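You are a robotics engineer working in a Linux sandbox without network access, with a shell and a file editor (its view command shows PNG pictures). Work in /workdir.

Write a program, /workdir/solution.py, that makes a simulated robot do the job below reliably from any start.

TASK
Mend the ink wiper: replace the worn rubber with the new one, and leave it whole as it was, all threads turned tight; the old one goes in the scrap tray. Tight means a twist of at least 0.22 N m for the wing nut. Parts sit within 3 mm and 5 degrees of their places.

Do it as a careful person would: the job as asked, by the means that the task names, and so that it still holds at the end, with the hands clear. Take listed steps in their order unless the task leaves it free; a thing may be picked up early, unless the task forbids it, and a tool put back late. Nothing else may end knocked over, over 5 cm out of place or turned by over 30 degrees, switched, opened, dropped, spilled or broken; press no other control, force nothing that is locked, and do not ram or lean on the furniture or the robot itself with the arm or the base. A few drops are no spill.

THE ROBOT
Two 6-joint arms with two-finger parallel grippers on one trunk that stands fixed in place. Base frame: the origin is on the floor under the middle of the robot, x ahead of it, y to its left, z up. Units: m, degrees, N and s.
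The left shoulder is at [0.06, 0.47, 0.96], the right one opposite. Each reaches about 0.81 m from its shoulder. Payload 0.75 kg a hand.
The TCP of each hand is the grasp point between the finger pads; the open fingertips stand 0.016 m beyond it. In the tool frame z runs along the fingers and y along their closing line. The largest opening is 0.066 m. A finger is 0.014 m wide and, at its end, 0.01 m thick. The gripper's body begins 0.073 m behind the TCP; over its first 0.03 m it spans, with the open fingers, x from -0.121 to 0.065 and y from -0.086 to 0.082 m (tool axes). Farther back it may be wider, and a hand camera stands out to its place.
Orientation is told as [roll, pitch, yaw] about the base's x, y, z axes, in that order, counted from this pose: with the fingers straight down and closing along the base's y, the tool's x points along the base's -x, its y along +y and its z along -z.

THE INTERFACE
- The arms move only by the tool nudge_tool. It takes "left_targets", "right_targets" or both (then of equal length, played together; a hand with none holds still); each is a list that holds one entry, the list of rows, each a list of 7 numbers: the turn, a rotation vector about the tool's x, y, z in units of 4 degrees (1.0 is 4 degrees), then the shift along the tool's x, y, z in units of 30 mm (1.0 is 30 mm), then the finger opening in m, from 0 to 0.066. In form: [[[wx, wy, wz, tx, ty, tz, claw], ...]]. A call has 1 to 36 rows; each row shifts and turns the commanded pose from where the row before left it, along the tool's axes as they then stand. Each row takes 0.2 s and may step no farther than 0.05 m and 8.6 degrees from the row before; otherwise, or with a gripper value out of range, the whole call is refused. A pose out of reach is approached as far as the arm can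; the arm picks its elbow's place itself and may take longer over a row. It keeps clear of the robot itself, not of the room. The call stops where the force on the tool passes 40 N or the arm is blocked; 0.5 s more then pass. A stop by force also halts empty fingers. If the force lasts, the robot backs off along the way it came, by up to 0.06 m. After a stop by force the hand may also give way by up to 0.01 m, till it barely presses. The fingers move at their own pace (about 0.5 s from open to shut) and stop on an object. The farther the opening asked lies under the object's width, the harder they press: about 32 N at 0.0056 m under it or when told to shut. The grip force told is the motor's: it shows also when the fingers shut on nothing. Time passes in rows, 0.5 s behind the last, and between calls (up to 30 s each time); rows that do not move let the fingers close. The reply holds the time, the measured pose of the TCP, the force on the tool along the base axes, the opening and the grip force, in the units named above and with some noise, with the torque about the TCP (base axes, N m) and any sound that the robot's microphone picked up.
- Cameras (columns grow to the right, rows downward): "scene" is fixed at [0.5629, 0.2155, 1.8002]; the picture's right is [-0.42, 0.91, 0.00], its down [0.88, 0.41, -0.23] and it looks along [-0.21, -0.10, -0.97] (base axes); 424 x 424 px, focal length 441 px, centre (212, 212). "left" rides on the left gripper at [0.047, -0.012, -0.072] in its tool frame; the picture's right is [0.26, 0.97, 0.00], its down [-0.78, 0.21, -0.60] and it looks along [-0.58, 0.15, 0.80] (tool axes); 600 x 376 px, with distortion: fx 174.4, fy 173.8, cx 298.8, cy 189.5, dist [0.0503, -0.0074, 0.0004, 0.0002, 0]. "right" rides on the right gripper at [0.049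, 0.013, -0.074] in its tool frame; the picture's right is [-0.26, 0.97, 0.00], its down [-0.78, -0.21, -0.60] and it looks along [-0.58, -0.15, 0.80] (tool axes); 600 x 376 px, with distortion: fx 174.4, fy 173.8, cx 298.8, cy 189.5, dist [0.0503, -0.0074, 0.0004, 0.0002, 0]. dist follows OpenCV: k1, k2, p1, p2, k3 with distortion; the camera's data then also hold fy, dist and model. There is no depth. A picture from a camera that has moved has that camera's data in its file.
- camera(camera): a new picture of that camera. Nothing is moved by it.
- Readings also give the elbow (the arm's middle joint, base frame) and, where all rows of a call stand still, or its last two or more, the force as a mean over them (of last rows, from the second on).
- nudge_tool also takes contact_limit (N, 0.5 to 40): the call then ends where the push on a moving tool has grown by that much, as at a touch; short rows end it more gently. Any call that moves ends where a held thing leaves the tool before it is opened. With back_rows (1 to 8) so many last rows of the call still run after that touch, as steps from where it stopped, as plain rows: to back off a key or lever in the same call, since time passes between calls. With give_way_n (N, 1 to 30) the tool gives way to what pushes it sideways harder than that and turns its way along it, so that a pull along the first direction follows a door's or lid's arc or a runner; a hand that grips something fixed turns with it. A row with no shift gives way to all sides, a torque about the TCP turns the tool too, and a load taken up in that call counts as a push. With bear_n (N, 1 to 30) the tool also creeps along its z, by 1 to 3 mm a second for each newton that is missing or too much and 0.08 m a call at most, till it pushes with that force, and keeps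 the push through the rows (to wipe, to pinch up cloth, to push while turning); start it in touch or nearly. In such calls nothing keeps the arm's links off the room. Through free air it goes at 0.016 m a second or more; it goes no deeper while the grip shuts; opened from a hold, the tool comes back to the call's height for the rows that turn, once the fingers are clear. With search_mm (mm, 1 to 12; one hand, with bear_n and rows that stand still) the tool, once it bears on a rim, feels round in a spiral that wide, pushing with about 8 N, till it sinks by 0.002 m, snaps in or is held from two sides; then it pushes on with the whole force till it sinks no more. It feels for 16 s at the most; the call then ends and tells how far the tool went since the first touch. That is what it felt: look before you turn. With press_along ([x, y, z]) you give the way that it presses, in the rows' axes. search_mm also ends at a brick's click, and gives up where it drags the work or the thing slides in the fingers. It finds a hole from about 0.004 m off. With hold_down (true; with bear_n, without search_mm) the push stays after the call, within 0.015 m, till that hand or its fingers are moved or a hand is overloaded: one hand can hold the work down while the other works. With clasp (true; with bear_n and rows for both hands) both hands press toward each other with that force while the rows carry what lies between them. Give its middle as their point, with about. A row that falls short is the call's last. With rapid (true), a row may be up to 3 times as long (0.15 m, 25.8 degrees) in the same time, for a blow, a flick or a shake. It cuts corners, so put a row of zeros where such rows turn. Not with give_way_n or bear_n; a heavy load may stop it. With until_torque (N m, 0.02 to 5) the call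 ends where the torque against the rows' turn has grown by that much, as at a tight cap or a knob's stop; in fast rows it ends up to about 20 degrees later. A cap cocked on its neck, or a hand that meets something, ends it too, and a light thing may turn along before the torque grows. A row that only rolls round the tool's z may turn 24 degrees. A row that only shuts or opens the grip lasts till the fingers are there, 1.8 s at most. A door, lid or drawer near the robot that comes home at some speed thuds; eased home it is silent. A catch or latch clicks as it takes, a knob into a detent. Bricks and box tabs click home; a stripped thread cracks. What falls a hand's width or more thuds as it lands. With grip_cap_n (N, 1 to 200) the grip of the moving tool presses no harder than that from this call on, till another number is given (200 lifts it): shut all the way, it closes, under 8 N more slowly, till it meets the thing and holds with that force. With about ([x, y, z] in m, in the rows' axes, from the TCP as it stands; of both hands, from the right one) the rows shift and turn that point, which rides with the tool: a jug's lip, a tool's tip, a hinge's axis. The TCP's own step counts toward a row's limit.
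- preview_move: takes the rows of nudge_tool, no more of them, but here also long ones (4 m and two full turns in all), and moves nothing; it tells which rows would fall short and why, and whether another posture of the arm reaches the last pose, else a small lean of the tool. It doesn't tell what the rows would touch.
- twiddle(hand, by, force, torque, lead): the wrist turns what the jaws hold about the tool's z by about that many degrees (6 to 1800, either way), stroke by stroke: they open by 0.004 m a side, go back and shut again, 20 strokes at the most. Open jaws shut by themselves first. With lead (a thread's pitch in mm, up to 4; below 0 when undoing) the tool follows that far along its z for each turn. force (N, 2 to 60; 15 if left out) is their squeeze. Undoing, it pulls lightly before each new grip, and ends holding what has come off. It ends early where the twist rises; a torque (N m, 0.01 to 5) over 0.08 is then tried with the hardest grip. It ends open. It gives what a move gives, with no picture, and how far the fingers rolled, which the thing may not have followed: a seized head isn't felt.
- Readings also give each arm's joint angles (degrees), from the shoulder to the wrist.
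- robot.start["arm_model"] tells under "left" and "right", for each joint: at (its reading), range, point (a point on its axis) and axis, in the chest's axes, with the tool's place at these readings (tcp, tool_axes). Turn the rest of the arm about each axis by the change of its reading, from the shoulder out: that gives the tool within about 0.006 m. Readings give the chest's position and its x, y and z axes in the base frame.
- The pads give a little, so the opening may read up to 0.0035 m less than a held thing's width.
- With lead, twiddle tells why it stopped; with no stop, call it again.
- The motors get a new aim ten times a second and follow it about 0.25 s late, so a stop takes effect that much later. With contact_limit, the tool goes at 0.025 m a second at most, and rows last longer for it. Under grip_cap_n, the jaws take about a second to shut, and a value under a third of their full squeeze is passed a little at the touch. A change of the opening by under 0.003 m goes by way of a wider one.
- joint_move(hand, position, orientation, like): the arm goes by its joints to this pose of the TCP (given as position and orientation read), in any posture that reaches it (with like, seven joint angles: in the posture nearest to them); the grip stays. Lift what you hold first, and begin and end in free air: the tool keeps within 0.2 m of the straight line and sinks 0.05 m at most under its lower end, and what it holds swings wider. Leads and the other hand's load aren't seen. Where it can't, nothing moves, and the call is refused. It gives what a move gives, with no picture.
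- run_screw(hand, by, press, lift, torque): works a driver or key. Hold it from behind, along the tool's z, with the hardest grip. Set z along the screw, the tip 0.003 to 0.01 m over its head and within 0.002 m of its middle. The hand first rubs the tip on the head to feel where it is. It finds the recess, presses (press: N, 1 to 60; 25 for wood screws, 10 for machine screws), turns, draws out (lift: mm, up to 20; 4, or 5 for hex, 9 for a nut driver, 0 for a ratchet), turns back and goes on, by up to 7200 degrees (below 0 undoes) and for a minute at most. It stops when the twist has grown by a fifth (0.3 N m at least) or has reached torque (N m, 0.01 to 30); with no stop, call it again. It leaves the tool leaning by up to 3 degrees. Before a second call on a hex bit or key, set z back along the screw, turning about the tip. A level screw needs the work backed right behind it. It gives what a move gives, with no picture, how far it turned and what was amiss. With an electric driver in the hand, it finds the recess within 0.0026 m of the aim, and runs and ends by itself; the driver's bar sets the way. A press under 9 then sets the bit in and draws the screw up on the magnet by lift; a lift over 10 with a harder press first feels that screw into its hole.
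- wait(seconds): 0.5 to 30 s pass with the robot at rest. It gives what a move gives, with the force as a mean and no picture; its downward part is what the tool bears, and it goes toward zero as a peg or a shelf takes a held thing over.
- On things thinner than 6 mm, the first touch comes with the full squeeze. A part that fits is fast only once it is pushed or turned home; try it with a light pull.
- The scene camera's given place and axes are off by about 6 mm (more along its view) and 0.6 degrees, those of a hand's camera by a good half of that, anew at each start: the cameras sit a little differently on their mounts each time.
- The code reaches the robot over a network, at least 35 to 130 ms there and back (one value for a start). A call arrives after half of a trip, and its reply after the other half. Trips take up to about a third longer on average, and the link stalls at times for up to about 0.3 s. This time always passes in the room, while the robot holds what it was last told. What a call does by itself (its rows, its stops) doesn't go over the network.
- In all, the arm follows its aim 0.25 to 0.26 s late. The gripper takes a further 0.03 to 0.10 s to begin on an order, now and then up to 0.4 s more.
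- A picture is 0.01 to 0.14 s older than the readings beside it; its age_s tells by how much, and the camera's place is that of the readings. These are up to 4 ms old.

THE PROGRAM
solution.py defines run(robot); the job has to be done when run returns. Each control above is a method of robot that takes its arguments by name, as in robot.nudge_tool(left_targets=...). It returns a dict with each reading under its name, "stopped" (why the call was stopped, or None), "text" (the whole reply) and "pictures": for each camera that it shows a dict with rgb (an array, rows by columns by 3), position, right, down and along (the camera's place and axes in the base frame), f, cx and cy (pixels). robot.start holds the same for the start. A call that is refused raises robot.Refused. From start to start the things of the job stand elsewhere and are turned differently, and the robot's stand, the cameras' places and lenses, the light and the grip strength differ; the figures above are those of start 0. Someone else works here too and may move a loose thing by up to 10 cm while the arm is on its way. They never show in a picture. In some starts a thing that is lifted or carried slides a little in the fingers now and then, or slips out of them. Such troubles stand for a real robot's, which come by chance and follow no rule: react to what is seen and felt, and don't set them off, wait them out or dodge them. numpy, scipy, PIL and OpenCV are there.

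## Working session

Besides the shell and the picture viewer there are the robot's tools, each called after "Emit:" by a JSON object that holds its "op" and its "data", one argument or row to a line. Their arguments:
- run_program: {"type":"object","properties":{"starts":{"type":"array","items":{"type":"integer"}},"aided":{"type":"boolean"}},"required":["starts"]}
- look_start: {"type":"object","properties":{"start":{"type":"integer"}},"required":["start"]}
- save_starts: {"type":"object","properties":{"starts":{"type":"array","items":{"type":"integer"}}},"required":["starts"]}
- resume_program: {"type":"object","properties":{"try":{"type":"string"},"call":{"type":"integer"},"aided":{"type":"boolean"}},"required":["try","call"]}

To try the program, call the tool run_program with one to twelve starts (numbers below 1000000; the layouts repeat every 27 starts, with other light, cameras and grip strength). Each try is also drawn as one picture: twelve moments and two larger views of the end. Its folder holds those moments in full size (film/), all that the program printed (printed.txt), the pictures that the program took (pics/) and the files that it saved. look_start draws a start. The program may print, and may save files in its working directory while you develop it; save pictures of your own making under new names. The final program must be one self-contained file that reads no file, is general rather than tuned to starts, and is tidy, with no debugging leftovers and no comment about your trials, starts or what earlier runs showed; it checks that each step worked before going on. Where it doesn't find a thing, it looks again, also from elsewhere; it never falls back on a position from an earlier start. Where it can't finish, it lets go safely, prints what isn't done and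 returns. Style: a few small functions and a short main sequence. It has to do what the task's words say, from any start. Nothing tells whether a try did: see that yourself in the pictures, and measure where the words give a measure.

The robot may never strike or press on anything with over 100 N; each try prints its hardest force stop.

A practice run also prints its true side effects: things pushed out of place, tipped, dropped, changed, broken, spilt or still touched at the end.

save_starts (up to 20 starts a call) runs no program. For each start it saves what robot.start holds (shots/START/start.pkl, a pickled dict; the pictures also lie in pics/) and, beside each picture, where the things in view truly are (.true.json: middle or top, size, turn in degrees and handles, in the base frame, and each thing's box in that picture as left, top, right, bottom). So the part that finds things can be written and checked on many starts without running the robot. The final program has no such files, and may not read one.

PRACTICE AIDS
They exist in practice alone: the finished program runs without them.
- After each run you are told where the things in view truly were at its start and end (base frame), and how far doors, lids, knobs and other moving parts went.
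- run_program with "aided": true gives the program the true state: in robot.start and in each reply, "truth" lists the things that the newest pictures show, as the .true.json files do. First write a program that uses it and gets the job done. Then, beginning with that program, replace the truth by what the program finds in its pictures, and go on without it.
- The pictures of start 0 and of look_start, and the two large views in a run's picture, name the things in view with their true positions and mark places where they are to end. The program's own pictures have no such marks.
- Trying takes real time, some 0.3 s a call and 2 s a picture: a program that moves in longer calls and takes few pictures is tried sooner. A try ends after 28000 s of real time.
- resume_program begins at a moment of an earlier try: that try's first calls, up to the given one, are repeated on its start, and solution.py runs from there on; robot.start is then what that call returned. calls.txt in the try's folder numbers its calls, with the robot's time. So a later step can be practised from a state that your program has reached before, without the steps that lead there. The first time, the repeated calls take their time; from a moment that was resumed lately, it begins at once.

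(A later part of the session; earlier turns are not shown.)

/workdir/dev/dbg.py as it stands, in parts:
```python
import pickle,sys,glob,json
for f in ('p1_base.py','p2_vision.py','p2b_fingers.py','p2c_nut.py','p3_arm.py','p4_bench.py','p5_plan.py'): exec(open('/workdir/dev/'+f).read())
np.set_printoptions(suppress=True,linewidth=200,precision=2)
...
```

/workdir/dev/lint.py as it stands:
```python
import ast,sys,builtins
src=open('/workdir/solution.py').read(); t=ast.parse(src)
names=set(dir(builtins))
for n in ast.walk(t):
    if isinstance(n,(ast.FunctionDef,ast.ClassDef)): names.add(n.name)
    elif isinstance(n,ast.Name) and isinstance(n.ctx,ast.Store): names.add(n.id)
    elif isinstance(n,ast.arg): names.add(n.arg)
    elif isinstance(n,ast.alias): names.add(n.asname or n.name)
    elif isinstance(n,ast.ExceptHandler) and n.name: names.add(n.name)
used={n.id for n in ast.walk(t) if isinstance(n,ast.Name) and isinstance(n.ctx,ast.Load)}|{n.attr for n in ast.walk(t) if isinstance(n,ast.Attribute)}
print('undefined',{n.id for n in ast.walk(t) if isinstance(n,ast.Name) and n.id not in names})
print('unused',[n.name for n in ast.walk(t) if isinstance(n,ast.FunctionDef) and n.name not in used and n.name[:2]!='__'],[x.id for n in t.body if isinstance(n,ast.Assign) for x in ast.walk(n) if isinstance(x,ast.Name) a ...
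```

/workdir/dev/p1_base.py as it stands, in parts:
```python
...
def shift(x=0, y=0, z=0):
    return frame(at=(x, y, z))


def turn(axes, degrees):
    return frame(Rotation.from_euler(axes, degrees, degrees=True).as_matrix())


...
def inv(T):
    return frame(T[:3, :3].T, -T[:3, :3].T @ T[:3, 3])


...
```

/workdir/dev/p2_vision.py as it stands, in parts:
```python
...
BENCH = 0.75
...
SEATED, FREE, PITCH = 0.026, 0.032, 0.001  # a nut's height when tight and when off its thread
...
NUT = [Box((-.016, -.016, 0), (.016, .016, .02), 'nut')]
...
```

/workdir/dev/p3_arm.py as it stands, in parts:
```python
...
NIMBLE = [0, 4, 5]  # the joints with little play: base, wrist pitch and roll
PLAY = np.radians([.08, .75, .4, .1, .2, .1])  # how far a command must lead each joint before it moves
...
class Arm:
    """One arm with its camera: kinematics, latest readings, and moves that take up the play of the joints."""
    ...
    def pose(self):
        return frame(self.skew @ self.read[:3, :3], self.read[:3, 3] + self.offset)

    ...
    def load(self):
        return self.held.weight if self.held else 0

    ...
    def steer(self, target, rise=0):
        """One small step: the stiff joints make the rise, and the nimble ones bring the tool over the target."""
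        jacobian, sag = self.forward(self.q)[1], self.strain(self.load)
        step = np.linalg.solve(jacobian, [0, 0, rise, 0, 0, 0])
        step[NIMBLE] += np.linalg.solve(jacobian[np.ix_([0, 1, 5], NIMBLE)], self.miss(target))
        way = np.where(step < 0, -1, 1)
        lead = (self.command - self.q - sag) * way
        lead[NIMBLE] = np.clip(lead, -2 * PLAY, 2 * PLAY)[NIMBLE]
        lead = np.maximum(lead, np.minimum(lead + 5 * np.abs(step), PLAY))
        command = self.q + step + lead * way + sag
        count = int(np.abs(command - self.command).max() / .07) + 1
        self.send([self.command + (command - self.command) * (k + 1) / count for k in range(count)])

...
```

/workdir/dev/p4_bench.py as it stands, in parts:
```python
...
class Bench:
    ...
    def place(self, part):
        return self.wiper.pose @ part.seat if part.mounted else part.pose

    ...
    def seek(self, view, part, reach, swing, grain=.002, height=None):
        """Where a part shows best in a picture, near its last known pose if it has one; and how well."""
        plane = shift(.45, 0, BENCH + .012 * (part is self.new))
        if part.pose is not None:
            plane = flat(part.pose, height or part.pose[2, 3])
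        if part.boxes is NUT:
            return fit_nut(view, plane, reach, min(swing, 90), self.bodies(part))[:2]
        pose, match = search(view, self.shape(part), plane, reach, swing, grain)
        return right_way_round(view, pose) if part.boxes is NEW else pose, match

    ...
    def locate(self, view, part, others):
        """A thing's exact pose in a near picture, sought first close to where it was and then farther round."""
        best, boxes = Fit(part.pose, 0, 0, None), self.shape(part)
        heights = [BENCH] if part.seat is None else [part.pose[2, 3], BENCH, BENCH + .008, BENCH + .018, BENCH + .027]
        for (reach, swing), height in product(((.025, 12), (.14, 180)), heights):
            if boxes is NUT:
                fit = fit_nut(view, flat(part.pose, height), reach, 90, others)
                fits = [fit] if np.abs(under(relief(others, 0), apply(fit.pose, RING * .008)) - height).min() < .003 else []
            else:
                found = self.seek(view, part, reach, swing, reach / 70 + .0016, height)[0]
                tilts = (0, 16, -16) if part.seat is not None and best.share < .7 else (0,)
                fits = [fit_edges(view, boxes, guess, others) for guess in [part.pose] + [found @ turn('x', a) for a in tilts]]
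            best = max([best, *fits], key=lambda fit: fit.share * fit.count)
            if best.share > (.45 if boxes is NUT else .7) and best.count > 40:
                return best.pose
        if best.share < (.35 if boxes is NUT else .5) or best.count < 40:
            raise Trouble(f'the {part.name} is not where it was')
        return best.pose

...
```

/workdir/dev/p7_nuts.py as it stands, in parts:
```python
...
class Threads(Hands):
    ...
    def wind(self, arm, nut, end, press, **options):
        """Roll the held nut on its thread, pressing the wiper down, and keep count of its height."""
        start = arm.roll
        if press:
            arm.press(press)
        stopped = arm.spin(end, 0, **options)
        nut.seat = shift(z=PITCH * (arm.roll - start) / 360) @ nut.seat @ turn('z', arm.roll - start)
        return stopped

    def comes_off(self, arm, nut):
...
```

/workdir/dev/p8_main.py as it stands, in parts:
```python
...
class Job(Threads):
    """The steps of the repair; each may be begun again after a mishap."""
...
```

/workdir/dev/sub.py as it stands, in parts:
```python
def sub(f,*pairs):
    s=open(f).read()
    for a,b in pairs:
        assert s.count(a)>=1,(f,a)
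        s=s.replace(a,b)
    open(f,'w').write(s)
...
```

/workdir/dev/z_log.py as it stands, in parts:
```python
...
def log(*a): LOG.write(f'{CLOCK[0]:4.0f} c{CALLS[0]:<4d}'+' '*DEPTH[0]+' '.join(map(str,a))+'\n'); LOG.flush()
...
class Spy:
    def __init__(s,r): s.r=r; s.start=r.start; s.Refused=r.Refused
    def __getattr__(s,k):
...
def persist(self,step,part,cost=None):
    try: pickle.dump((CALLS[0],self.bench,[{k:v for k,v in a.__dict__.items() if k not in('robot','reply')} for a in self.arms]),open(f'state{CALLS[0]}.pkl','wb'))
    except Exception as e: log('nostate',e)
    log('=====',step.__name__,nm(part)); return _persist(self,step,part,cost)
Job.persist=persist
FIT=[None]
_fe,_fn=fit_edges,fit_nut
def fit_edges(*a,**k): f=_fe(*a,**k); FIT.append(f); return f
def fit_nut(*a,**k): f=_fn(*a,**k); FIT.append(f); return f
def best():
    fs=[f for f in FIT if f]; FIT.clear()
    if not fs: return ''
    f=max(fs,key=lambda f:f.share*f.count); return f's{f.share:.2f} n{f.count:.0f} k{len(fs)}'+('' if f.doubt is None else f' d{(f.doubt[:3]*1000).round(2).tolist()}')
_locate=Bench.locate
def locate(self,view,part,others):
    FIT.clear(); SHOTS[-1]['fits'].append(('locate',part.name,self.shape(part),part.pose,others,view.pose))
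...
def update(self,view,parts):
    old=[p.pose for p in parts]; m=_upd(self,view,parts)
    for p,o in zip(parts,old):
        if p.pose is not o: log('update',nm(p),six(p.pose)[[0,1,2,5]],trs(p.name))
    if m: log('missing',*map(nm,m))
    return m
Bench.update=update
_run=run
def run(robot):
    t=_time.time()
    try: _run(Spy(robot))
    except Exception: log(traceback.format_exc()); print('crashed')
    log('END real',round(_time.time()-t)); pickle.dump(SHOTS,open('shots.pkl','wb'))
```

```bash
cd /workdir/runs; cut -c1-210 017_start3/log.txt; echo; grep -n -B12 -A12 TROUBLE 017_start0/log.txt | cut -c1-200 | head -60
```

```text
   0 c0   survey wiper scrap tray new rubber
   8 c3    update wiper [374.5  42.1 750.  -76. ] 
   8 c3    update scrap tray [ 422. -152.  750. -168.] scrap[ 430. -169.  765.]y-77.0t0
   8 c3    update new rubber [ 418.9  341.8  762.  -116. ] new[418. 330. 772.]y-117.0t0
   8 c3    update spares board [386.  347.6 750.  -84. ] spares[405. 332. 759.]y-85.0t0
   8 c3   nostate Can't pickle <class '<run_path>.Bench'>: import of module '<run_path>' failed
   8 c3   ===== put_by wing nut0
   8 c3   survey wiper wing nut0
   8 c4   unscrew wing nut0
   8 c4    approach wing nut0 1
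   8 c4     examine wing nut0
  19 c11     calibrate -> True
  19 c12     locate wiper [18.6 -2.5  3.3 -4.2 -2.2  4.4] s0.96 n337 k2 d[0.11, 0.16, 0.34]
  22 c14     locate wiper [ 1.7  1.5  1.4  0.5 -0.2  0.4] s0.88 n363 k2 d[0.18, 0.24, 0.45]
  24 c16    locate wiper [-0.1  0.  -0.1 -0.1 -0.  -0.2] s0.90 n337 k2 d[0.13, 0.26, 0.5]
  24 c16    size_up -> [26.   0.6] fit z 26.1 s0.67 true [-55.    0.2  35.    0. ]t0 [54.7 -0.2 35.   0. ]t0
  29 c18    locate wiper [ 0.3  1.6  0.5  0.5 -0.1  0.2] s0.66 n137 k4 d[0.15, 0.25, 0.31]
  29 c18    size_up -> [26.  -1.7] fit z 26.4 s0.55 true [-55.    0.2  35.    0. ]t0 [54.7 -0.2 35.   0. ]t0
  40 c28    creep 68.4>48.0 of 48.0  [-0.7  0.5 -0. ] tilt0.2
  47 c33   wind -> False roll 64 z 26.5 w32.6 T-0.02 F[1.3, -0.9, 14.8]
  51 c37   locate wiper [-1.5  0.5 -0.5  0.1  0.   0.2] s0.69 n150 k4 d[0.15, 0.2, 0.26]
  51 c37   size_up -> [ 26.5 176.6] fit z 26.4 s0.60 true [-54.6  -0.8  36.  179. ]t0 [54.8 -0.2 35.   0. ]t0
  55 c39   creep 46.6>47.8 of 48.5  [ 0.4 -0.6  0.4] tilt1.0
  62 c45   wind -> False roll 63 z 27.0 w32.8 T-0.04 F[0.3, 0.9, 0.6]
  75 c55   wind -> False roll 63 z 27.5 w32.4 T-0.01 F[-1.0, 2.8, -0.3]
  87 c65   wind -> False roll 62 z 28.0 w32.7 T-0.02 F[0.4, -0.4, 0.1]
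  92 c69   locate wiper [-4.6 21.3 -0.2 -0.3  0.1 24.4] s0.80 n191 k4 d[0.11, 0.12, 0.16]
  92 c69   size_up -> [ 28.  -28.8] fit z 27.6 s0.61 true [-55.1   0.2  37.  -29. ]t0 [55.1 -0.3 35.   0. ]t0
 100 c74   wind -> False roll 63 z 28.5 w32.4 T0.01 F[-0.9, 0.7, -0.3]
 105 c78   creep 52.0>50.2 of 50.5  [1.1 0.  0.3] tilt2.0
 113 c85   wind -> False roll 63 z 29.0 w32.4 T-0.05 F[-2.5, 2.4, 0.9]
 119 c90   creep 48.5>51.5 of 51.0  [-0.3  0.4 -0.1] tilt2.1
 127 c97   wind -> False roll 63 z 29.5 w32.6 T0.0 F[-0.3, -0.7, -0.1]
 131 c101  locate wiper [ 1.6  1.8 -0.3  0.2  0.   2.3] s0.78 n194 k2 d[0.11, 0.12, 0.16]
 131 c101  size_up -> [ 29.5 144. ] fit z 29.6 s0.59 true [-55.    0.1  39.  145. ]t0 [55.5  0.7 35.   0. ]t0
 133 c102  creep 54.3>51.5 of 51.5  [1.  1.1 0.2] tilt2.3
 140 c108  wind -> False roll 59 z 30.0 w32.7 T0.0 F[-1.0, 0.3, -0.6]
 146 c113  creep 49.2>52.3 of 52.0  [0.1 0.2 0.3] tilt2.7
 154 c120  wind -> False roll 58 z 30.5 w32.4 T-0.07 F[2.5, -2.7, 1.1]
 166 c130  wind -> False roll 58 z 31.0 w32.2 T-0.05 F[-0.7, -0.5, 0.8]
 171 c134  locate wiper [-0.3  0.4  0.2  0.1 -0.3  0.2] s0.65 n168 k4 d[0.1, 0.16, 0.2]
 171 c134  size_up -> [ 31.  -42.2] fit z 30.6 s0.58 true [-55.    0.1  40.  -41. ]t0 [55.5  0.7 35.   0. ]t0
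 181 c141  wind -> False roll 54 z 31.5 w32.2 T-0.07 F[0.7, -0.8, -0.5]
 185 c145  locate wiper [ 0.6 -0.1 -0.   0.  -0.3  0.4] s0.65 n186 k4 d[0.11, 0.16, 0.19]
 185 c145  size_up -> [ 31.5 134.6] fit z 31.2 s0.56 true [-55.5   1.   41.  136. ]t0 [55.1 -0.3 35.   0. ]t0
 194 c151  wind -> False roll 51 z 32.0 w32.4 T-0.02 F[-1.5, 1.5, 0.2]
 199 c155  locate wiper [-0.7  0.6 -0.2  0.2  0.  -0.3] s0.61 n166 k4 d[0.1, 0.14, 0.18]
 199 c155  size_up -> [ 32.  -47.5] fit z 31.5 s0.56 true [-54.3  -0.6  41.  -46. ]t0 [55.5  0.7 35.   0. ]t0
 208 c162  wind -> False roll 50 z 32.5 w32.4 T-0.01 F[-0.1, 0.1, 2.2]
 212 c166  creep 55.6>64.9 of 63.6  [0.3 0.5 0.1] tilt0.1
 212 c167  locate wiper [-1.3 -1.  -1.6 -0.   0.8 -0.6] s0.89 n154 k2 d[0.18, 0.39, 0.77]
 212 c167  comes_off -> True [-54.8   1.6  42.8   4.   -9.5 132.2] true [-53.5  -1.3  51.  132. ]t4 [55.5  0.7 35.   0. ]t0
 214 c169  creep 65.7>71.4 of 71.7  [-0.4  0.2  0. ] tilt-0.1
 214 c170  regard [-1.3  0.3  0.   0.  -0.   0. ] s0.30 n248 k1 rel [-53.7   0.5  48.3   3.6  -9.5 132.2] true [-52.9  -0.5  57.  132. ]t4 [55.5  0.7 35.   0. ]t0
 214 c170 leg left g0.0 [445. 210. 750.   0.] False
 214 c170 lay left 
 226 c179  creep 35.3>25.0 of 11.2 TOUCH [-0.6  0.1  0.1] tilt-0.3
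 226 c179  release lead -0.27 T -0.04 F [-2.5, 0.7, 15.8] w 0.0323
 233 c186  creep 25.6>42.5 of 41.6  [ 0.4 -0.5  0.1] tilt0.4
 234 c188 Traceback (most recent call last):
  File "solution.py", line 1626, in run
    try: _run(Spy(robot))
         ~~~~^^^^^^^^^^^^
  File "solution.py", line 1502, in run
    job.persist(*steps[0], lambda poses: station_cost(bench, arms, parts, poses))
    ~~~~~~~~~~~^^^^^^^^^^^^^^^^^^^^^^^^^^^^^^^^^^^^^^^^^^^^^^^^^^^^^^^^^^^^^^^^^^
  File "solution.py", line 1553, in persist
    log('=====',step.__name__,nm(part)); return _persist(self,step,part,cost)
                                                ~~~~~~~~^^^^^^^^^^^^^^^^^^^^^
  File "solution.py", line 1476, in persist
    return step(part)
  File "solution.py", line 1432, in put_by
    self.bring(part, lambda: self.bench.apart(part, .02 if part is self.bench.new else .004), park=True)
    ~~~~~~~~~~^^^^^^^^^^^^^^^^^^^^^^^^^^^^^^^^^^^^^^^^^^^^^^^^^^^^^^^^^^^^^^^^^^^^^^^^^^^^^^^^^^^^^^^^^^
  File "solution.py", line 1422, in bring
    self.lay(leg.arm, leg.goal)
    ~~~~~~~~^^^^^^^^^^^^^^^^^^^
  File "solution.py", line 1540, in g
    try: r=f(self,*a,**k)
           ~^^^^^^^^^^^^^
  File "solution.py", line 1183, in lay
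    self.inspect(arm, part)
    ~~~~~~~~~~~~^^^^^^^^^^^
  File "solution.py", line 1099, in inspect
    part.pose = seen = self.bench.locate(view, part, self.others(arm, part))
                       ~~~~~~~~~~~~~~~~~^^^^^^^^^^^^^^^^^^^^^^^^^^^^^^^^^^^^
  File "solution.py", line 1566, in locate
    try: p=_locate(self,view,part,others)
           ~~~~~~~^^^^^^^^^^^^^^^^^^^^^^^
  File "solution.py", line 839, in locate
    fits = [fit_edges(view, boxes, guess, others) for guess in [part.pose] + [found @ turn('x', a) for a in tilts]]
            ~~~~~~~~~^^^^^^^^^^^^^^^^^^^^^^^^^^^^
  File "solution.py", line 1557, in fit_edges
    def fit_edges(*a,**k): f=_fe(*a,**k); FIT.append(f); return f
                             ~~~^^^^^^^^
  File "solution.py", line 260, in fit_edges
    points, normals, change, alone = expected_edges(view, boxes, guess @ twist(x), others)
                                     ~~~~~~~~~~~~~~^^^^^^^^^^^^^^^^^^^^^^^^^^^^^^^^^^^^^^^
  File "solution.py", line 212, in expected_edges
    found = np.vstack([e for box in boxes if box.stuff not in UNDRAWN
                       for e in box_edges(box, apply(inv(pose), eye), .003)])
    return _nx.concatenate(arrs, 0, dtype=dtype, casting=casting)
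           ~~~~~~~~~~~~~~~^^^^^^^^^^^^^^^^^^^^^^^^^^^^^^^^^^^^^^^
ValueError: need at least one array to concatenate

 234 c188 END real 279

64- 236 c193  creep 57.5>51.7 of 53.0  [ 0.6 -0.1  0.4] tilt2.6
65- 243 c200  wind -> False roll 15 z 31.5 w32.8 T-0.06 F[0.1, 0.7, 0.3]
66- 248 c204  locate wiper [ 2.6  1.   0.  -0.1  0.1  0.4] s0.60 n156 k4 d[0.12, 0.14, 0.17]
67- 248 c204  size_up -> [ 31.5 141.6] fit z 31.6 s0.44 true [-54.4   0.7  41.  145. ]t0 [55.6 -0.2 35.   0. ]t0
68- 260 c206  creep 50.3>53.4 of 53.5  [-0.2 -0.2  0.3] tilt2.9
69- 265 c210  wind -> False roll 159 z 31.9 w32.6 T0.01 F[-1.3, 1.1, 0.4]
70- 270 c214  locate wiper [ 4.6  1.8 -0.4  0.1 -0.4  1.5] s0.86 n282 k2 d[0.11, 0.21, 0.36]
71- 270 c214  size_up -> [ 31.9 -70.7] fit z 31.4 s0.62 true [-54.9  -0.3  41.  -69. ]t0 [55.2 -0.2 35.   0. ]t0
72- 272 c216  creep 58.3>52.6 of 53.9  [ 0.5 -0.6  0.3] tilt2.9
73- 280 c223  wind -> False roll 159 z 32.4 w32.7 T0.03 F[-4.0, 5.2, -0.2]
74- 282 c226  creep 53.2>62.9 of 61.2  [-1.4  2.4  0.4] tilt-0.1
75- 282 c227  locate failed wiper s0.45 n114 k4 d[0.41, 0.52, 0.93]
76: 282 c227  TROUBLE the wiper is not where it was
77- 282 c227 free_hands
78- 287 c231  creep 62.9>90.3 of 86.9  [-1.1  1.7  0.7] tilt0.1
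79- 290 c234 leg left g0.0 [394.2 210.  750.    0. ] False
80- 290 c234 lay left 
81- 298 c241  creep 30.7>19.1 of 7.2 TOUCH [-0.7  0.8  0.2] tilt0.2
82- 298 c241  release lead -0.29 T -0.03 F [-6.7, 3.8, 16.6] w 0.0325
83- 303 c247  creep 20.3>36.4 of 36.3  [-0.5  0.5 -0.1] tilt-0.0
84- 305 c249 Traceback (most recent call last):
85-  File "solution.py", line 1626, in run
86-    try: _run(Spy(robot))
87-         ~~~~^^^^^^^^^^^^
88-  File "solution.py", line 1502, in run
```

```bash
cd /workdir/dev; python - <<'E'
from sub import *
sub('p4_bench.py',("            if boxes is NUT:\n                fit =","            if part.boxes is NUT:\n                fit ="),("(.45 if boxes is NUT","(.45 if part.boxes is NUT"),("(.35 if boxes is NUT","(.35 if part.boxes is NUT"))
sub('p3_arm.py',("        lead[NIMBLE] = np.clip(lead, -2 * PLAY, 2 * PLAY)[NIMBLE]\n","        lead = np.where(np.isin(range(6), NIMBLE), np.clip(lead, -2 * PLAY, 2 * PLAY), lead if rise else 0)\n"))
sub('p7_nuts.py',("        nut.seat = shift(z=PITCH * (arm.roll - start) / 360) @ nut.seat @ turn('z', arm.roll - start)\n","        nut.seat = shift(z=PITCH * (arm.roll - start) / 360) @ nut.seat @ turn('z', arm.roll - start)\n        arm.hold = inv(arm.pose) @ self.bench.place(nut)\n"))
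s=open('z_log.py').read()
a=s.index("    try: pickle.dump((CALLS"); b=s.index("    log('=====',")
s=s[:a]+'''    J[0]=self; STEP[0]+=1
    if RESUME and STEP[0]<SAVED['step']: return
    if RESUME and STEP[0]==SAVED['step']:
        for p,d in zip(self.bench.parts,SAVED['parts']): p.__dict__.update(d)
        for a,d in zip(self.arms,SAVED['arms']): a.__dict__.update(d)
        self.bench.edge=SAVED['edge']; CALLS[0]=SAVED['call']
    pickle.dump(dict(step=STEP[0],call=CALLS[0],edge=self.bench.edge,first=FIRST,start={k:v for k,v in self.robot.start.items() if k!='truth'},parts=[{k:getattr(p,k) for k in('pose','seat','mounted','tight')} for p in self.bench.parts],arms=[{k:getattr(a,k) for k in('skew','offset','mount','anchored','calibrated','command','opening','q','read','width')} for a in self.arms]),open(f'state{CALLS[0]}.pkl','wb'))
'''+s[b:]
s=s.replace("Job.persist=persist\n",'''Job.persist=persist
STEP=[0]; FIRST=[]; SAVED=pickle.load(open(RESUME,'rb')) if RESUME else None
_survey=Job.survey
def survey(self,*s):
    if RESUME and not STEP[0]:
        for p,q in zip(self.bench.parts,SAVED['first']): p.pose=q
    else: _survey(self,*s)
    if not FIRST: FIRST.extend(p.pose for p in self.bench.parts)
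Job.survey=survey
def plain(x): return [plain(y) for y in x] if isinstance(x,(list,tuple)) else {k:plain(v) for k,v in x.items()} if isinstance(x,dict) else x
''')
s=s.replace("s.start=r.start;","s.start=SAVED['start'] if RESUME else r.start;").replace("pickle.dump(SHOTS,","pickle.dump(plain(SHOTS),")
s=s.replace("log(traceback.format_exc())","log(traceback.format_exc()[-900:])")
s=s.replace("_run=run\n",'''_send=Arm.send
def send(self,commands,opening=None,**o):
    r=_send(self,commands,opening,**o)
    if DETAIL and self.pose[2,3]<BENCH+.065 and J[0]:
        import sys; w=TRUTH['wiper handle'][0]
        log('  .',sys._getframe(1).f_code.co_name,((self.pose[:3,3]-(0,0,BENCH))*1000).round(1),'lean',(self.pose[:2,2]*57.3).round(1),f'r{self.roll:.0f} w{self.width*1000:.0f} lead',np.degrees(self.command-self.q).round(2).tolist(),'F',self.reply[self.side+'_wrist_force'],'W',(np.array(w['centre'])*1000).round(1),w['yaw'],w['tilt'])
    return r
Arm.send=send
_run=run
''')
open('z_log.py','w').write(s)
E
cat > mkdev.sh <<'E'
#!/bin/bash
# usage: mkdev.sh [resume state file or -] [detail 0/1] [extra files]
cd /workdir/dev; r=${1:--}; [ "$r" = - ] && echo "RESUME=None" > z_cfg.py || echo "RESUME='/workdir/runs/$r'" > z_cfg.py; echo "DETAIL=${2:-0}" >> z_cfg.py
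./mk.sh p1_base.py p2_vision.py p2b_fingers.py p2c_nut.py p3_arm.py p4_bench.py p5_plan.py p6_job.py p7_nuts.py p8_main.py z_cfg.py z_log.py "${@:3}"; python lint.py
E
cat > z_stop.py <<'E'
_p2=Job.persist
def persist(self,step,part,cost=None):
    if STEP[0]>=(SAVED['step'] if RESUME else 1)+STOP_AFTER-1: raise KeyboardInterrupt
    return _p2(self,step,part,cost)
Job.persist=persist
STOP_AFTER=1
E
sed -i 's/    except Exception: log(trace/    except KeyboardInterrupt: pass\n    except Exception: log(trace/' z_log.py
./mkdev.sh - 1 z_stop.py
```

```text
undefined set()
unused [] []
```

Emit:
{"op": "run_program", "data": {
  "starts": [3,0],
  "aided": true
}}

```text
start 3: the program ran to its end; ended at 257 s after 205 calls; force stops 0; side effects: none; picture: runs/018_start3/film.png
truly, at the start (base frame, m): wiper handle middle [0.406, 0.033, 0.767], turned -75.0 degrees; new rubber middle [0.418, 0.33, 0.772], turned -117.0 degrees; clamp bar middle [0.383, 0.027, 0.772], turned -75.0 degrees; wing nut middle [0.369, 0.08, 0.785], turned -75.0 degrees; wing nut middle [0.397, -0.026, 0.785], turned -75.0 degrees; worn rubber middle [0.372, 0.024, 0.764], turned -75.0 degrees; tray top [0.43, -0.169, 0.754], turned -77.0 degrees; spares board middle [0.405, 0.332, 0.759], turned -85.0 degrees; scrap tray middle [0.43, -0.169, 0.765], turned -77.0 degrees; foam offcut middle [0.635, 0.344, 0.752]; flowered cloth middle [0.643, 0.411, 0.753]; cloth scrap middle [0.526, 0.508, 0.751]; rubber band middle [0.458, -0.331, 0.751], turned -90.0 degrees
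truly, at the end (base frame, m): wiper handle middle [0.401, 0.029, 0.767], turned -72.0 degrees; new rubber middle [0.418, 0.33, 0.772], turned -117.0 degrees; clamp bar middle [0.379, 0.022, 0.772], turned -72.0 degrees; wing nut middle [0.448, 0.198, 0.759], turned 1.0 degrees; wing nut middle [0.396, -0.03, 0.785], turned -72.0 degrees; worn rubber middle [0.368, 0.018, 0.764], turned -72.0 degrees; tray top [0.43, -0.169, 0.754], turned -77.0 degrees; spares board middle [0.405, 0.332, 0.759], turned -85.0 degrees; foam offcut middle [0.635, 0.344, 0.752]; cardboard sheet middle [0.375, -0.49, 0.752], turned -90.0 degrees; flowered cloth middle [0.643, 0.411, 0.753]; masking tape wad middle [0.432, -0.465, 0.758], turned -115.0 degrees; bottle cap middle [0.554, -0.503, 0.89], turned -162.0 degrees; cloth scrap middle [0.526, 0.508, 0.751]; rubber band middle [0.486, -0.513, 0.752], turned -90.0 degrees; masking tape wad middle [0.494, -0.529, 0.759], turned -138.0 degrees
Beginning again: the wing nut does not sit in the fingers as it should

start 0: the program ran to its end; ended at 357 s after 290 calls; force stops 0; side effects: none; picture: runs/018_start0/film.png
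truly, at the start (base frame, m): wiper handle middle [0.492, 0.048, 0.767], turned -92.0 degrees; new rubber middle [0.415, 0.43, 0.771], turned -156.0 degrees; clamp bar middle [0.469, 0.049, 0.772], turned -92.0 degrees; wing nut middle [0.471, 0.104, 0.785], turned -92.0 degrees; wing nut middle [0.467, -0.006, 0.785], turned -92.0 degrees; worn rubber middle [0.458, 0.05, 0.764], turned -92.0 degrees; tray top [0.466, -0.15, 0.754], turned -83.0 degrees; scrap tray middle [0.466, -0.15, 0.765], turned -83.0 degrees; spares board middle [0.417, 0.368, 0.759], turned -93.0 degrees
truly, at the end (base frame, m): wiper handle middle [0.4, -0.002, 0.767], turned -95.0 degrees; new rubber middle [0.415, 0.43, 0.771], turned -156.0 degrees; clamp bar middle [0.376, 0.001, 0.772], turned -95.0 degrees; wing nut middle [0.38, 0.217, 0.759], turned -3.0 degrees; wing nut middle [0.371, -0.054, 0.785], turned -95.0 degrees; worn rubber middle [0.365, 0.002, 0.764], turned -95.0 degrees; tray top [0.466, -0.15, 0.754], turned -83.0 degrees; spares board middle [0.417, 0.368, 0.759], turned -93.0 degrees; cardboard sheet middle [0.425, -0.49, 0.752], turned -90.0 degrees; masking tape wad middle [0.482, -0.465, 0.758], turned -115.0 degrees; foam offcut middle [0.685, 0.344, 0.752]; bottle cap middle [0.604, -0.503, 0.89], turned -162.0 degrees; flowered cloth middle [0.693, 0.411, 0.753]; cloth scrap middle [0.576, 0.508, 0.751]; rubber band middle [0.536, -0.513, 0.752], turned -90.0 degrees; masking tape wad middle [0.544, -0.529, 0.759], turned -138.0 degrees
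Beginning again: the left arm was stopped: stopped in row 4 (left hand): the held thing left the tool; the commanded pose is now the measured one
Beginning again: the wing nut does not sit in the fingers as it should
```

```bash
cd /workdir/runs; sed -n '22,92p' 018_start3/log.txt | sed 's/  */ /g; s/, /,/g' | cut -c1-170; echo; grep -v '  \. ' 018_start0/log.txt | grep -n -B8 -A22 STOP | sed 's/  */ /g' | cut -c1-170
```

```text
 41 c29 . steer [364.2 93.7 47.8] lean [-0.2 -0.5] r-115 w46 lead [0.12,0.67,0.7,0.07,-0.45,0.11] F [1.4,-1.8,2.3] W [406. 33. 767.] -75.0 0
 41 c29 creep 72.1>47.8 of 48.0 [-0. 0.3 0.3] tilt0.5
 42 c30 . spin [363.7 94.4 46.4] lean [-0.1 -0.5] r-115 w46 lead [0.15,0.71,0.32,0.16,-0.05,0.22] F [2.6,-1.5,2.3] W [406. 33. 767.] -75.0 0
 43 c31 . steer [362.9 95. 46.3] lean [-0.4 -0.3] r-115 w46 lead [0.14,-0.27,0.03,-0.02,-0.13,0.26] F [-0.3,0.2,-1.0] W [406. 33. 767.] -75.0 0
 44 c32 . steer [363.8 95. 46.7] lean [-0.2 -0.4] r-115 w46 lead [0.14,-0.88,-0.22,0.07,-0.33,-0.12] F [0.0,-0.1,-3.2] W [406. 33. 767.] -75.0 0
 45 c33 . steer [365.8 92.6 48.6] lean [ 0.1 -0.8] r-115 w46 lead [-0.13,-1.06,0.02,-0.0,-0.33,0.22] F [0.1,0.8,-3.2] W [406. 33. 767.] -75.0 0
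 45 c33 creep 46.4>48.6 of 48.0 [-1.6 1.4 0.1] tilt0.8
 46 c34 . steer [363.9 94.4 48.9] lean [-0.3 -0.2] r-115 w46 lead [-0.13,0.03,0.03,0.03,-0.01,0.31] F [-1.2,2.0,-0.9] W [406. 33. 767.] -75.0 0
 46 c35 . steer [363.7 94.1 49.1] lean [-0.3 -0.2] r-115 w46 lead [-0.1,0.01,0.03,0.0,-0.37,0.14] F [-0.5,1.5,-0.6] W [406. 33. 767.] -75.0 0
 47 c36 . steer [363.7 93.9 49.2] lean [-0.3 -0.3] r-115 w46 lead [0.08,0.04,-0.05,-0.05,-0.38,-0.13] F [-2.6,3.2,0.0] W [406. 33. 767.] -75.0 0
 48 c37 . steer [364. 93.7 49.1] lean [-0.3 -0.3] r-115 w46 lead [0.11,-0.07,0.11,0.0,-0.49,-0.19] F [-2.6,2.8,-0.7] W [406. 33. 767.] -75.0 0
 49 c38 . press [363.9 93.5 49.3] lean [-0.3 -0.4] r-115 w46 lead [0.01,0.06,-0.07,-0.05,0.1,0.02] F [-0.7,1.1,-1.2] W [406. 33. 767.] -75.0 0
 50 c39 . grip [363.7 93.4 49.4] lean [-0.5 -0.3] r-115 w33 lead [-0.02,-0.02,0.1,-0.21,-0.15,0.02] F [-2.0,2.9,-0.1] W [406. 32. 767.] -75.0 0
 51 c40 . press [363.8 93.4 49. ] lean [-0.4 -0.3] r-115 w33 lead [0.03,1.79,1.04,-0.65,0.13,0.03] F [2.7,-4.3,16.0] W [406. 32. 767.] -75.0 0
 54 c41 . spin [365.3 93.9 49.1] lean [ 0.2 -0.1] r64 w33 lead [0.07,1.79,1.09,-0.03,0.24,1.08] F [2.7,-1.9,16.2] W [406. 32. 767.] -75.0 0
 54 c41 wind -> False roll 64 z 26.5 w32.7 T-0.1 F[2.7,-1.9,16.2]
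 55 c42 . press [365.2 94. 49.4] lean [ 0.2 -0.1] r64 w33 lead [-0.03,0.04,-0.02,-0.1,-0.05,-0.22] F [-1.0,1.4,0.5] W [406. 32. 767.] -75.0 0
 56 c43 . grip [364.8 93.6 49.5] lean [ 0.1 -0.2] r64 w47 lead [-0.02,0.05,-0.03,-0.26,-0.03,0.25] F [-0.3,0.9,-0.7] W [406. 32. 767.] -75.0 0
 58 c44 . spin [364.7 94.1 49.5] lean [-0.1 -0.1] r-115 w47 lead [-0.02,0.06,-0.02,-0.16,-0.17,-0.27] F [-1.7,2.1,-0.5] W [406. 32. 767.] -75.0 0
 58 c45 locate wiper [ 0.5 0.9 -0.1 -0. -0.1 0.5] s0.71 n153 k2 d[0.15,0.2,0.26]
 58 c45 size_up -> [ 26.5 176.6] fit z 26.5 s0.56 true [-55. 0.2 36. 178. ]t0 [54.7 -0.2 35. 0. ]t0
 60 c46 . steer [365. 93.7 49.9] lean [ 0.1 -0.2] r-116 w47 lead [-0.11,0.03,-0.02,-0.01,-0.17,-0.19] F [-0.7,0.8,-0.2] W [406. 32. 767.] -75.0 0
 61 c47 . press [364.5 93.5 49.9] lean [-0. -0.2] r-116 w47 lead [0.02,0.0,-0.01,-0.11,-0.04,0.03] F [-1.0,0.9,0.1] W [406. 32. 767.] -75.0 0
 62 c48 . grip [364.5 93.4 49.9] lean [-0. -0.2] r-116 w32 lead [0.03,-0.01,0.01,-0.1,-0.04,-0.08] F [1.6,-1.8,0.8] W [406. 32. 767.] -75.0 0
 65 c49 . spin [364.4 93.4 50.2] lean [ 0. -0.1] r63 w32 lead [0.04,0.01,0.04,-0.09,-0.12,0.49] F [-2.4,2.5,0.2] W [406. 32. 767.] -75.0 0
 65 c49 wind -> False roll 63 z 27.0 w32.5 T0.01 F[-2.4,2.5,0.2]
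 66 c50 . press [364.2 93.4 50.3] lean [-0.1 -0.2] r63 w32 lead [-0.02,0.01,-0.01,-0.1,-0.04,-0.13] F [-0.7,0.4,0.5] W [406. 32. 767.] -75.0 0
 67 c51 . grip [364.5 93. 50.3] lean [ 0.1 -0.2] r64 w46 lead [0.01,0.01,0.0,-0.05,0.09,-0.18] F [1.5,-2.3,-0.4] W [406. 32. 767.] -75.0 0
 69 c52 . spin [364. 93.3 50.4] lean [-0.2 -0.2] r-117 w46 lead [0.0,0.04,-0.03,-0.11,-0.04,-0.31] F [-1.0,1.7,-0.9] W [406. 32. 767.] -75.0 0
 70 c53 . steer [364.1 93.1 50.4] lean [-0.1 -0.2] r-117 w46 lead [0.19,0.02,-0.04,0.04,-0.14,-0.15] F [0.4,0.1,-0.6] W [406. 32. 767.] -75.0 0
 71 c54 . steer [365. 92.3 50.6] lean [ 0.1 -0.5] r-117 w46 lead [0.22,0.01,0.02,-0.05,0.16,0.05] F [2.1,-2.4,-0.5] W [406. 32. 767.] -75.0 0
 72 c55 . steer [365.1 92.8 50.6] lean [ 0.2 -0.4] r-117 w46 lead [0.25,0.02,-0.04,0.15,0.51,-0.15] F [0.2,-2.2,-0.6] W [406. 32. 767.] -75.0 0
 72 c56 . steer [363.7 94.3 50.3] lean [-0.2 0.1] r-117 w46 lead [0.2,-0.08,0.09,0.0,-0.03,0.16] F [-1.1,1.3,-1.1] W [406. 32. 767.] -75.0 0
 73 c57 . press [363.4 94.7 50.3] lean [-0.4 0.2] r-117 w46 lead [-0.02,0.01,-0.01,-0.05,-0.13,0.05] F [-3.2,2.9,-0.8] W [406. 32. 767.] -75.0 0
 74 c58 . grip [363.4 94.4 50.5] lean [-0.3 0.1] r-117 w32 lead [-0.02,0.04,-0.04,-0.1,-0.05,0.07] F [-3.6,3.1,0.7] W [406. 33. 767.] -75.0 0
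 77 c59 . spin [364. 94.5 51.2] lean [-0.2 0.1] r63 w32 lead [-0.09,0.09,0.03,-0.14,-0.11,0.59] F [0.7,-0.2,-0.4] W [406. 33. 767.] -75.0 0
 77 c59 wind -> False roll 63 z 27.5 w32.3 T-0.07 F[0.7,-0.2,-0.4]
 78 c60 . press [363.8 94.4 51.2] lean [-0.3 0. ] r63 w32 lead [-0.01,-0.01,0.02,-0.1,-0.05,-0.04] F [-0.4,-0.1,-1.4] W [405. 33. 767.] -75.0 0
 79 c61 . grip [364.3 93.6 51.2] lean [-0.2 -0.2] r63 w46 lead [0.01,-0.04,0.07,-0.1,0.15,-0.05] F [4.2,-4.4,-0.5] W [405. 33. 767.] -75.0 0
 82 c62 . spin [363.3 94.6 51.3] lean [-0.5 0.1] r-117 w46 lead [-0.0,0.0,0.01,-0.16,-0.18,-0.11] F [1.3,-2.0,-0.4] W [405. 33. 767.] -75.0 0
 82 c63 . steer [364.5 93.1 50.4] lean [-0.1 -0.4] r-118 w46 lead [0.17,0.92,0.13,-0.02,-0.02,-0.19] F [-0.3,-1.6,2.5] W [405. 33. 767.] -75.0 0
 83 c64 . steer [364.2 93.7 47.5] lean [-0.1 -0.4] r-118 w46 lead [0.2,0.89,0.09,0.02,0.16,-0.11] F [1.9,-1.8,2.8] W [405. 33. 767.] -75.0 0
 83 c64 creep 51.3>47.5 of 49.5 [ 0.6 -0.1 -0. ] tilt0.4
 84 c65 . steer [364.4 93.7 47.1] lean [-0. -0.5] r-118 w46 lead [0.16,-0.02,-0.06,-0.06,-0.16,0.02] F [0.7,-1.7,-0.3] W [405. 33. 767.] -75.0 0
 85 c66 . steer [364.4 93.7 47.2] lean [-0. -0.5] r-118 w46 lead [0.18,0.01,0.0,0.0,-0.29,0.16] F [1.5,-1.1,-0.4] W [405. 33. 767.] -75.0 0
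 86 c67 . steer [364.5 93.7 47.2] lean [-0. -0.5] r-118 w46 lead [0.17,-0.01,0.02,0.0,-0.39,0.24] F [-0.1,0.3,-0.4] W [405. 33. 767.] -75.0 0
 86 c68 . press [364.2 93.6 47.3] lean [-0. -0.5] r-118 w46 lead [0.03,0.03,-0.04,0.0,0.01,-0.03] F [0.5,0.7,-1.3] W [405. 33. 767.] -75.0 0
 88 c69 . grip [364.2 93.6 47.4] lean [-0.1 -0.5] r-118 w32 lead [-0.0,0.01,0.02,-0.1,-0.07,0.05] F [-0.7,-0.6,0.9] W [405. 32. 767.] -75.0 0
 90 c70 . spin [363. 93.1 47.6] lean [-0. -0.4] r61 w32 lead [0.17,0.08,-0.05,-0.01,-0.09,0.88] F [1.3,-1.6,0.7] W [406. 32. 767.] -75.0 0
 90 c70 wind -> False roll 61 z 28.0 w32.5 T-0.07 F[1.3,-1.6,0.7]
 91 c71 . press [362.9 93.2 47.6] lean [-0. -0.5] r61 w32 lead [0.0,0.03,-0.05,0.0,0.03,-0.1] F [-0.4,-0.8,-0.5] W [406. 32. 767.] -75.0 0
 92 c72 . grip [362.5 93.1 47.7] lean [-0.2 -0.5] r61 w46 lead [-0.03,-0.01,0.02,-0.21,-0.14,0.43] F [-0.9,1.0,-0.7] W [406. 32. 767.] -75.0 0
 95 c73 . spin [362.5 93.1 47.9] lean [-0.2 -0.4] r-118 w46 lead [0.02,0.03,0.02,-0.05,-0.15,-0.28] F [-1.1,2.1,0.0] W [406. 32. 767.] -75.0 0
 95 c74 locate wiper [ 0.4 -0.7 0.1 -0.1 0. 0.4] s0.70 n162 k2 d[0.15,0.18,0.26]
 95 c74 size_up -> [28. -6.5] fit z 27.7 s0.56 true [-55. 0.2 37. -4. ]t0 [54.9 0.8 35. 0. ]t0
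 96 c75 . steer [362.7 93. 48.6] lean [-0.2 -0.3] r-119 w46 lead [0.16,-0.99,-0.15,-0.13,-0.26,-0.04] F [-1.3,-0.1,-2.9] W [406. 32. 767.] -75.0 0
 97 c76 . steer [364.6 93.2 50.1] lean [-0.1 -0.6] r-120 w46 lead [0.05,-0.99,-0.37,-0.2,-0.12,0.49] F [0.2,-0.8,-3.8] W [406. 32. 767.] -75.0 0
 97 c76 creep 47.7>50.1 of 50.0 [-0.8 -0.2 0.2] tilt0.6
 98 c77 . steer [364.3 92.7 50.3] lean [-0.2 -0.7] r-120 w46 lead [-0.16,0.01,0.02,-0.16,0.32,0.61] F [3.8,-3.5,-0.7] W [406. 32. 767.] -75.0 0
 99 c78 . steer [362.8 94.5 50. ] lean [-0.5 -0.2] r-120 w46 lead [-0.18,-0.02,-0.01,0.04,-0.16,0.45] F [-2.3,2.2,-0.3] W [406. 32. 767.] -75.0 0
 100 c79 . steer [363.4 92.5 50.5] lean [-0.4 -0.8] r-120 w46 lead [-0.21,0.04,0.01,-0.34,-0.22,0.41] F [1.4,-0.9,-0.4] W [406. 32. 767.] -75.0 0
 101 c80 . steer [363.5 92.2 50.5] lean [-0.4 -0.9] r-120 w46 lead [0.14,-0.0,0.0,-0.06,0.15,0.12] F [-1.2,0.9,-0.6] W [406. 32. 767.] -75.0 0
 102 c81 . press [363.4 92.3 50.6] lean [-0.4 -0.8] r-120 w46 lead [0.02,-0.02,0.06,0.06,-0.13,-0.06] F [-0.9,1.5,-0.8] W [406. 32. 767.] -75.0 0
 103 c82 . grip [363.3 92.3 50.6] lean [-0.5 -0.8] r-120 w32 lead [-0.01,-0.04,0.1,-0.04,-0.2,0.12] F [-0.2,0.7,-0.1] W [406. 31. 767.] -75.0 0
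 106 c83 . spin [364.3 92.5 50.9] lean [-0.3 -0.9] r59 w32 lead [-0.08,0.01,0.07,0.03,-0.05,1.15] F [0.9,-1.0,-0.2] W [406. 31. 767.] -75.0 0
 106 c83 wind -> False roll 59 z 28.5 w32.2 T-0.07 F[0.9,-1.0,-0.2]
 107 c84 . press [364.2 92.6 50.9] lean [-0.4 -0.9] r59 w32 lead [-0.03,-0.01,0.01,-0.1,-0.06,0.08] F [0.4,1.4,-0.1] W [406. 31. 767.] -75.0 0
 108 c85 . grip [363.9 92.3 51. ] lean [-0.5 -1. ] r59 w45 lead [-0.04,0.02,-0.03,-0.26,-0.01,0.17] F [-0.6,1.0,-0.3] W [406. 31. 767.] -75.0 0
 110 c86 . spin [364. 92.7 51.1] lean [-0.5 -0.9] r-120 w45 lead [-0.0,0.04,-0.04,-0.04,-0.08,-0.39] F [0.6,-1.5,-0.5] W [406. 31. 767.] -75.0 0
 111 c87 . steer [363.1 93.7 51.3] lean [-0.7 -0.7] r-121 w45 lead [-0.02,0.05,-0.06,-0.1,-0.02,-0.05] F [-2.1,1.5,-0.1] W [406. 31. 767.] -75.0 0
 112 c88 . steer [363.9 92.2 51.1] lean [-0.6 -1. ] r-121 w45 lead [-0.02,-0.08,0.09,-0.14,-0.1,0.32] F [3.2,-3.1,-0.4] W [406. 31. 767.] -75.0 0

40- 110 c88 creep 54.9>46.4 of 48.5 [ 0.7 -0.4 0. ] tilt2.6
41- 116 c92 wind -> False roll 40 z 27.0 w32.2 T-0.05 F[1.6, -0.2, 0.4]
42- 128 c102 wind -> False roll 40 z 27.5 w32.1 T-0.06 F[1.8, -1.5, 2.1]
43- 134 c107 creep 58.7>45.9 of 49.5 [ 2.6 -1.9 0.1] tilt5.5
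44- 142 c114 wind -> False roll 39 z 28.0 w32.2 T-0.05 F[-0.7, 1.0, 0.4]
45- 147 c118 locate wiper [ 1.9 -0.3 0.2 -0.4 -0.2 0.2] s0.58 n144 k4 d[0.14, 0.19, 0.26]
46- 147 c118 size_up -> [ 28. -13.5] fit z 27.7 s0.58 true [-54.9 0.8 37. -12. ]t0 [55.3 -0.4 35. 0. ]t0
47- 150 c120 creep 58.0>48.6 of 50.0 [ 1. -0.9 0.1] tilt6.3
48: 157 c127 STOP stopped in row 4 (left hand): the held thing left the tool; the commanded pose is now the measured one
49- 157 c127 TROUBLE the left arm was stopped: stopped in row 4 (left hand): the held thing left the tool; the commanded pose is now the measured one
50- 157 c127 free_hands
51- 164 c136 creep 61.8>85.5 of 85.8 [-0.3 0.8 0.3] tilt-0.4
52- 167 c139 survey wiper wing nut0
53- 175 c142 missing wiper
54- 179 c144 unscrew wing nut0
55- 179 c144 approach wing nut0 1
56- 179 c144 examine wing nut0
57- 182 c146 locate wiper [-7. -1.5 -0.7 -0.5 -0.3 -0.6] s0.96 n410 k2 d[0.09, 0.37, 0.66]
58- 184 c148 locate wiper [0.4 0.3 0. 0.4 0.2 0. ] s0.93 n215 k2 d[0.18, 0.24, 0.51]
59- 184 c148 size_up -> [28. -6.4] fit z 27.9 s0.72 true [-54.5 -0.1 37. -7. ]t0 [54.8 -0.5 35. 0. ]t0
60- 189 c150 locate wiper [0.4 1. 0.5 0.4 0.4 0.1] s0.59 n127 k4 d[0.15, 0.23, 0.28]
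61- 189 c150 size_up -> [28. -8.1] fit z 27.9 s0.64 true [-54.5 -0.1 37. -7. ]t0 [54.8 -0.5 35. 0. ]t0
62- 196 c156 creep 65.8>50.2 of 50.0 [ 0.6 -0.7 0.1] tilt0.9
63- 205 c164 wind -> False roll 38 z 28.5 w32.7 T-0.05 F[-4.4, 4.5, 4.4]
64- 210 c168 locate wiper [ 0.9 0.8 -0.4 -0.1 -0.3 0.3] s0.55 n131 k4 d[0.16, 0.22, 0.26]
65- 210 c168 size_up -> [ 28.5 170.4] fit z 28.2 s0.50 true [-55.5 0.8 38. 172. ]t0 [54.8 0.5 35. 0. ]t0
66- 219 c174 wind -> False roll 36 z 29.0 w32.6 T-0.07 F[-0.4, 1.8, 7.6]
67- 225 c179 creep 48.9>52.1 of 51.0 [-0.3 1.5 0.2] tilt1.4
68- 232 c186 wind -> False roll 36 z 29.5 w32.5 T-0.07 F[-1.5, 3.8, -0.3]
69- 245 c196 wind -> False roll 35 z 30.0 w32.7 T-0.06 F[2.6, -2.6, 5.1]
70- 250 c200 locate wiper [ 3. 2. 0.4 0. 0.2 -0.2] s0.57 n141 k4 d[0.15, 0.21, 0.25]
```

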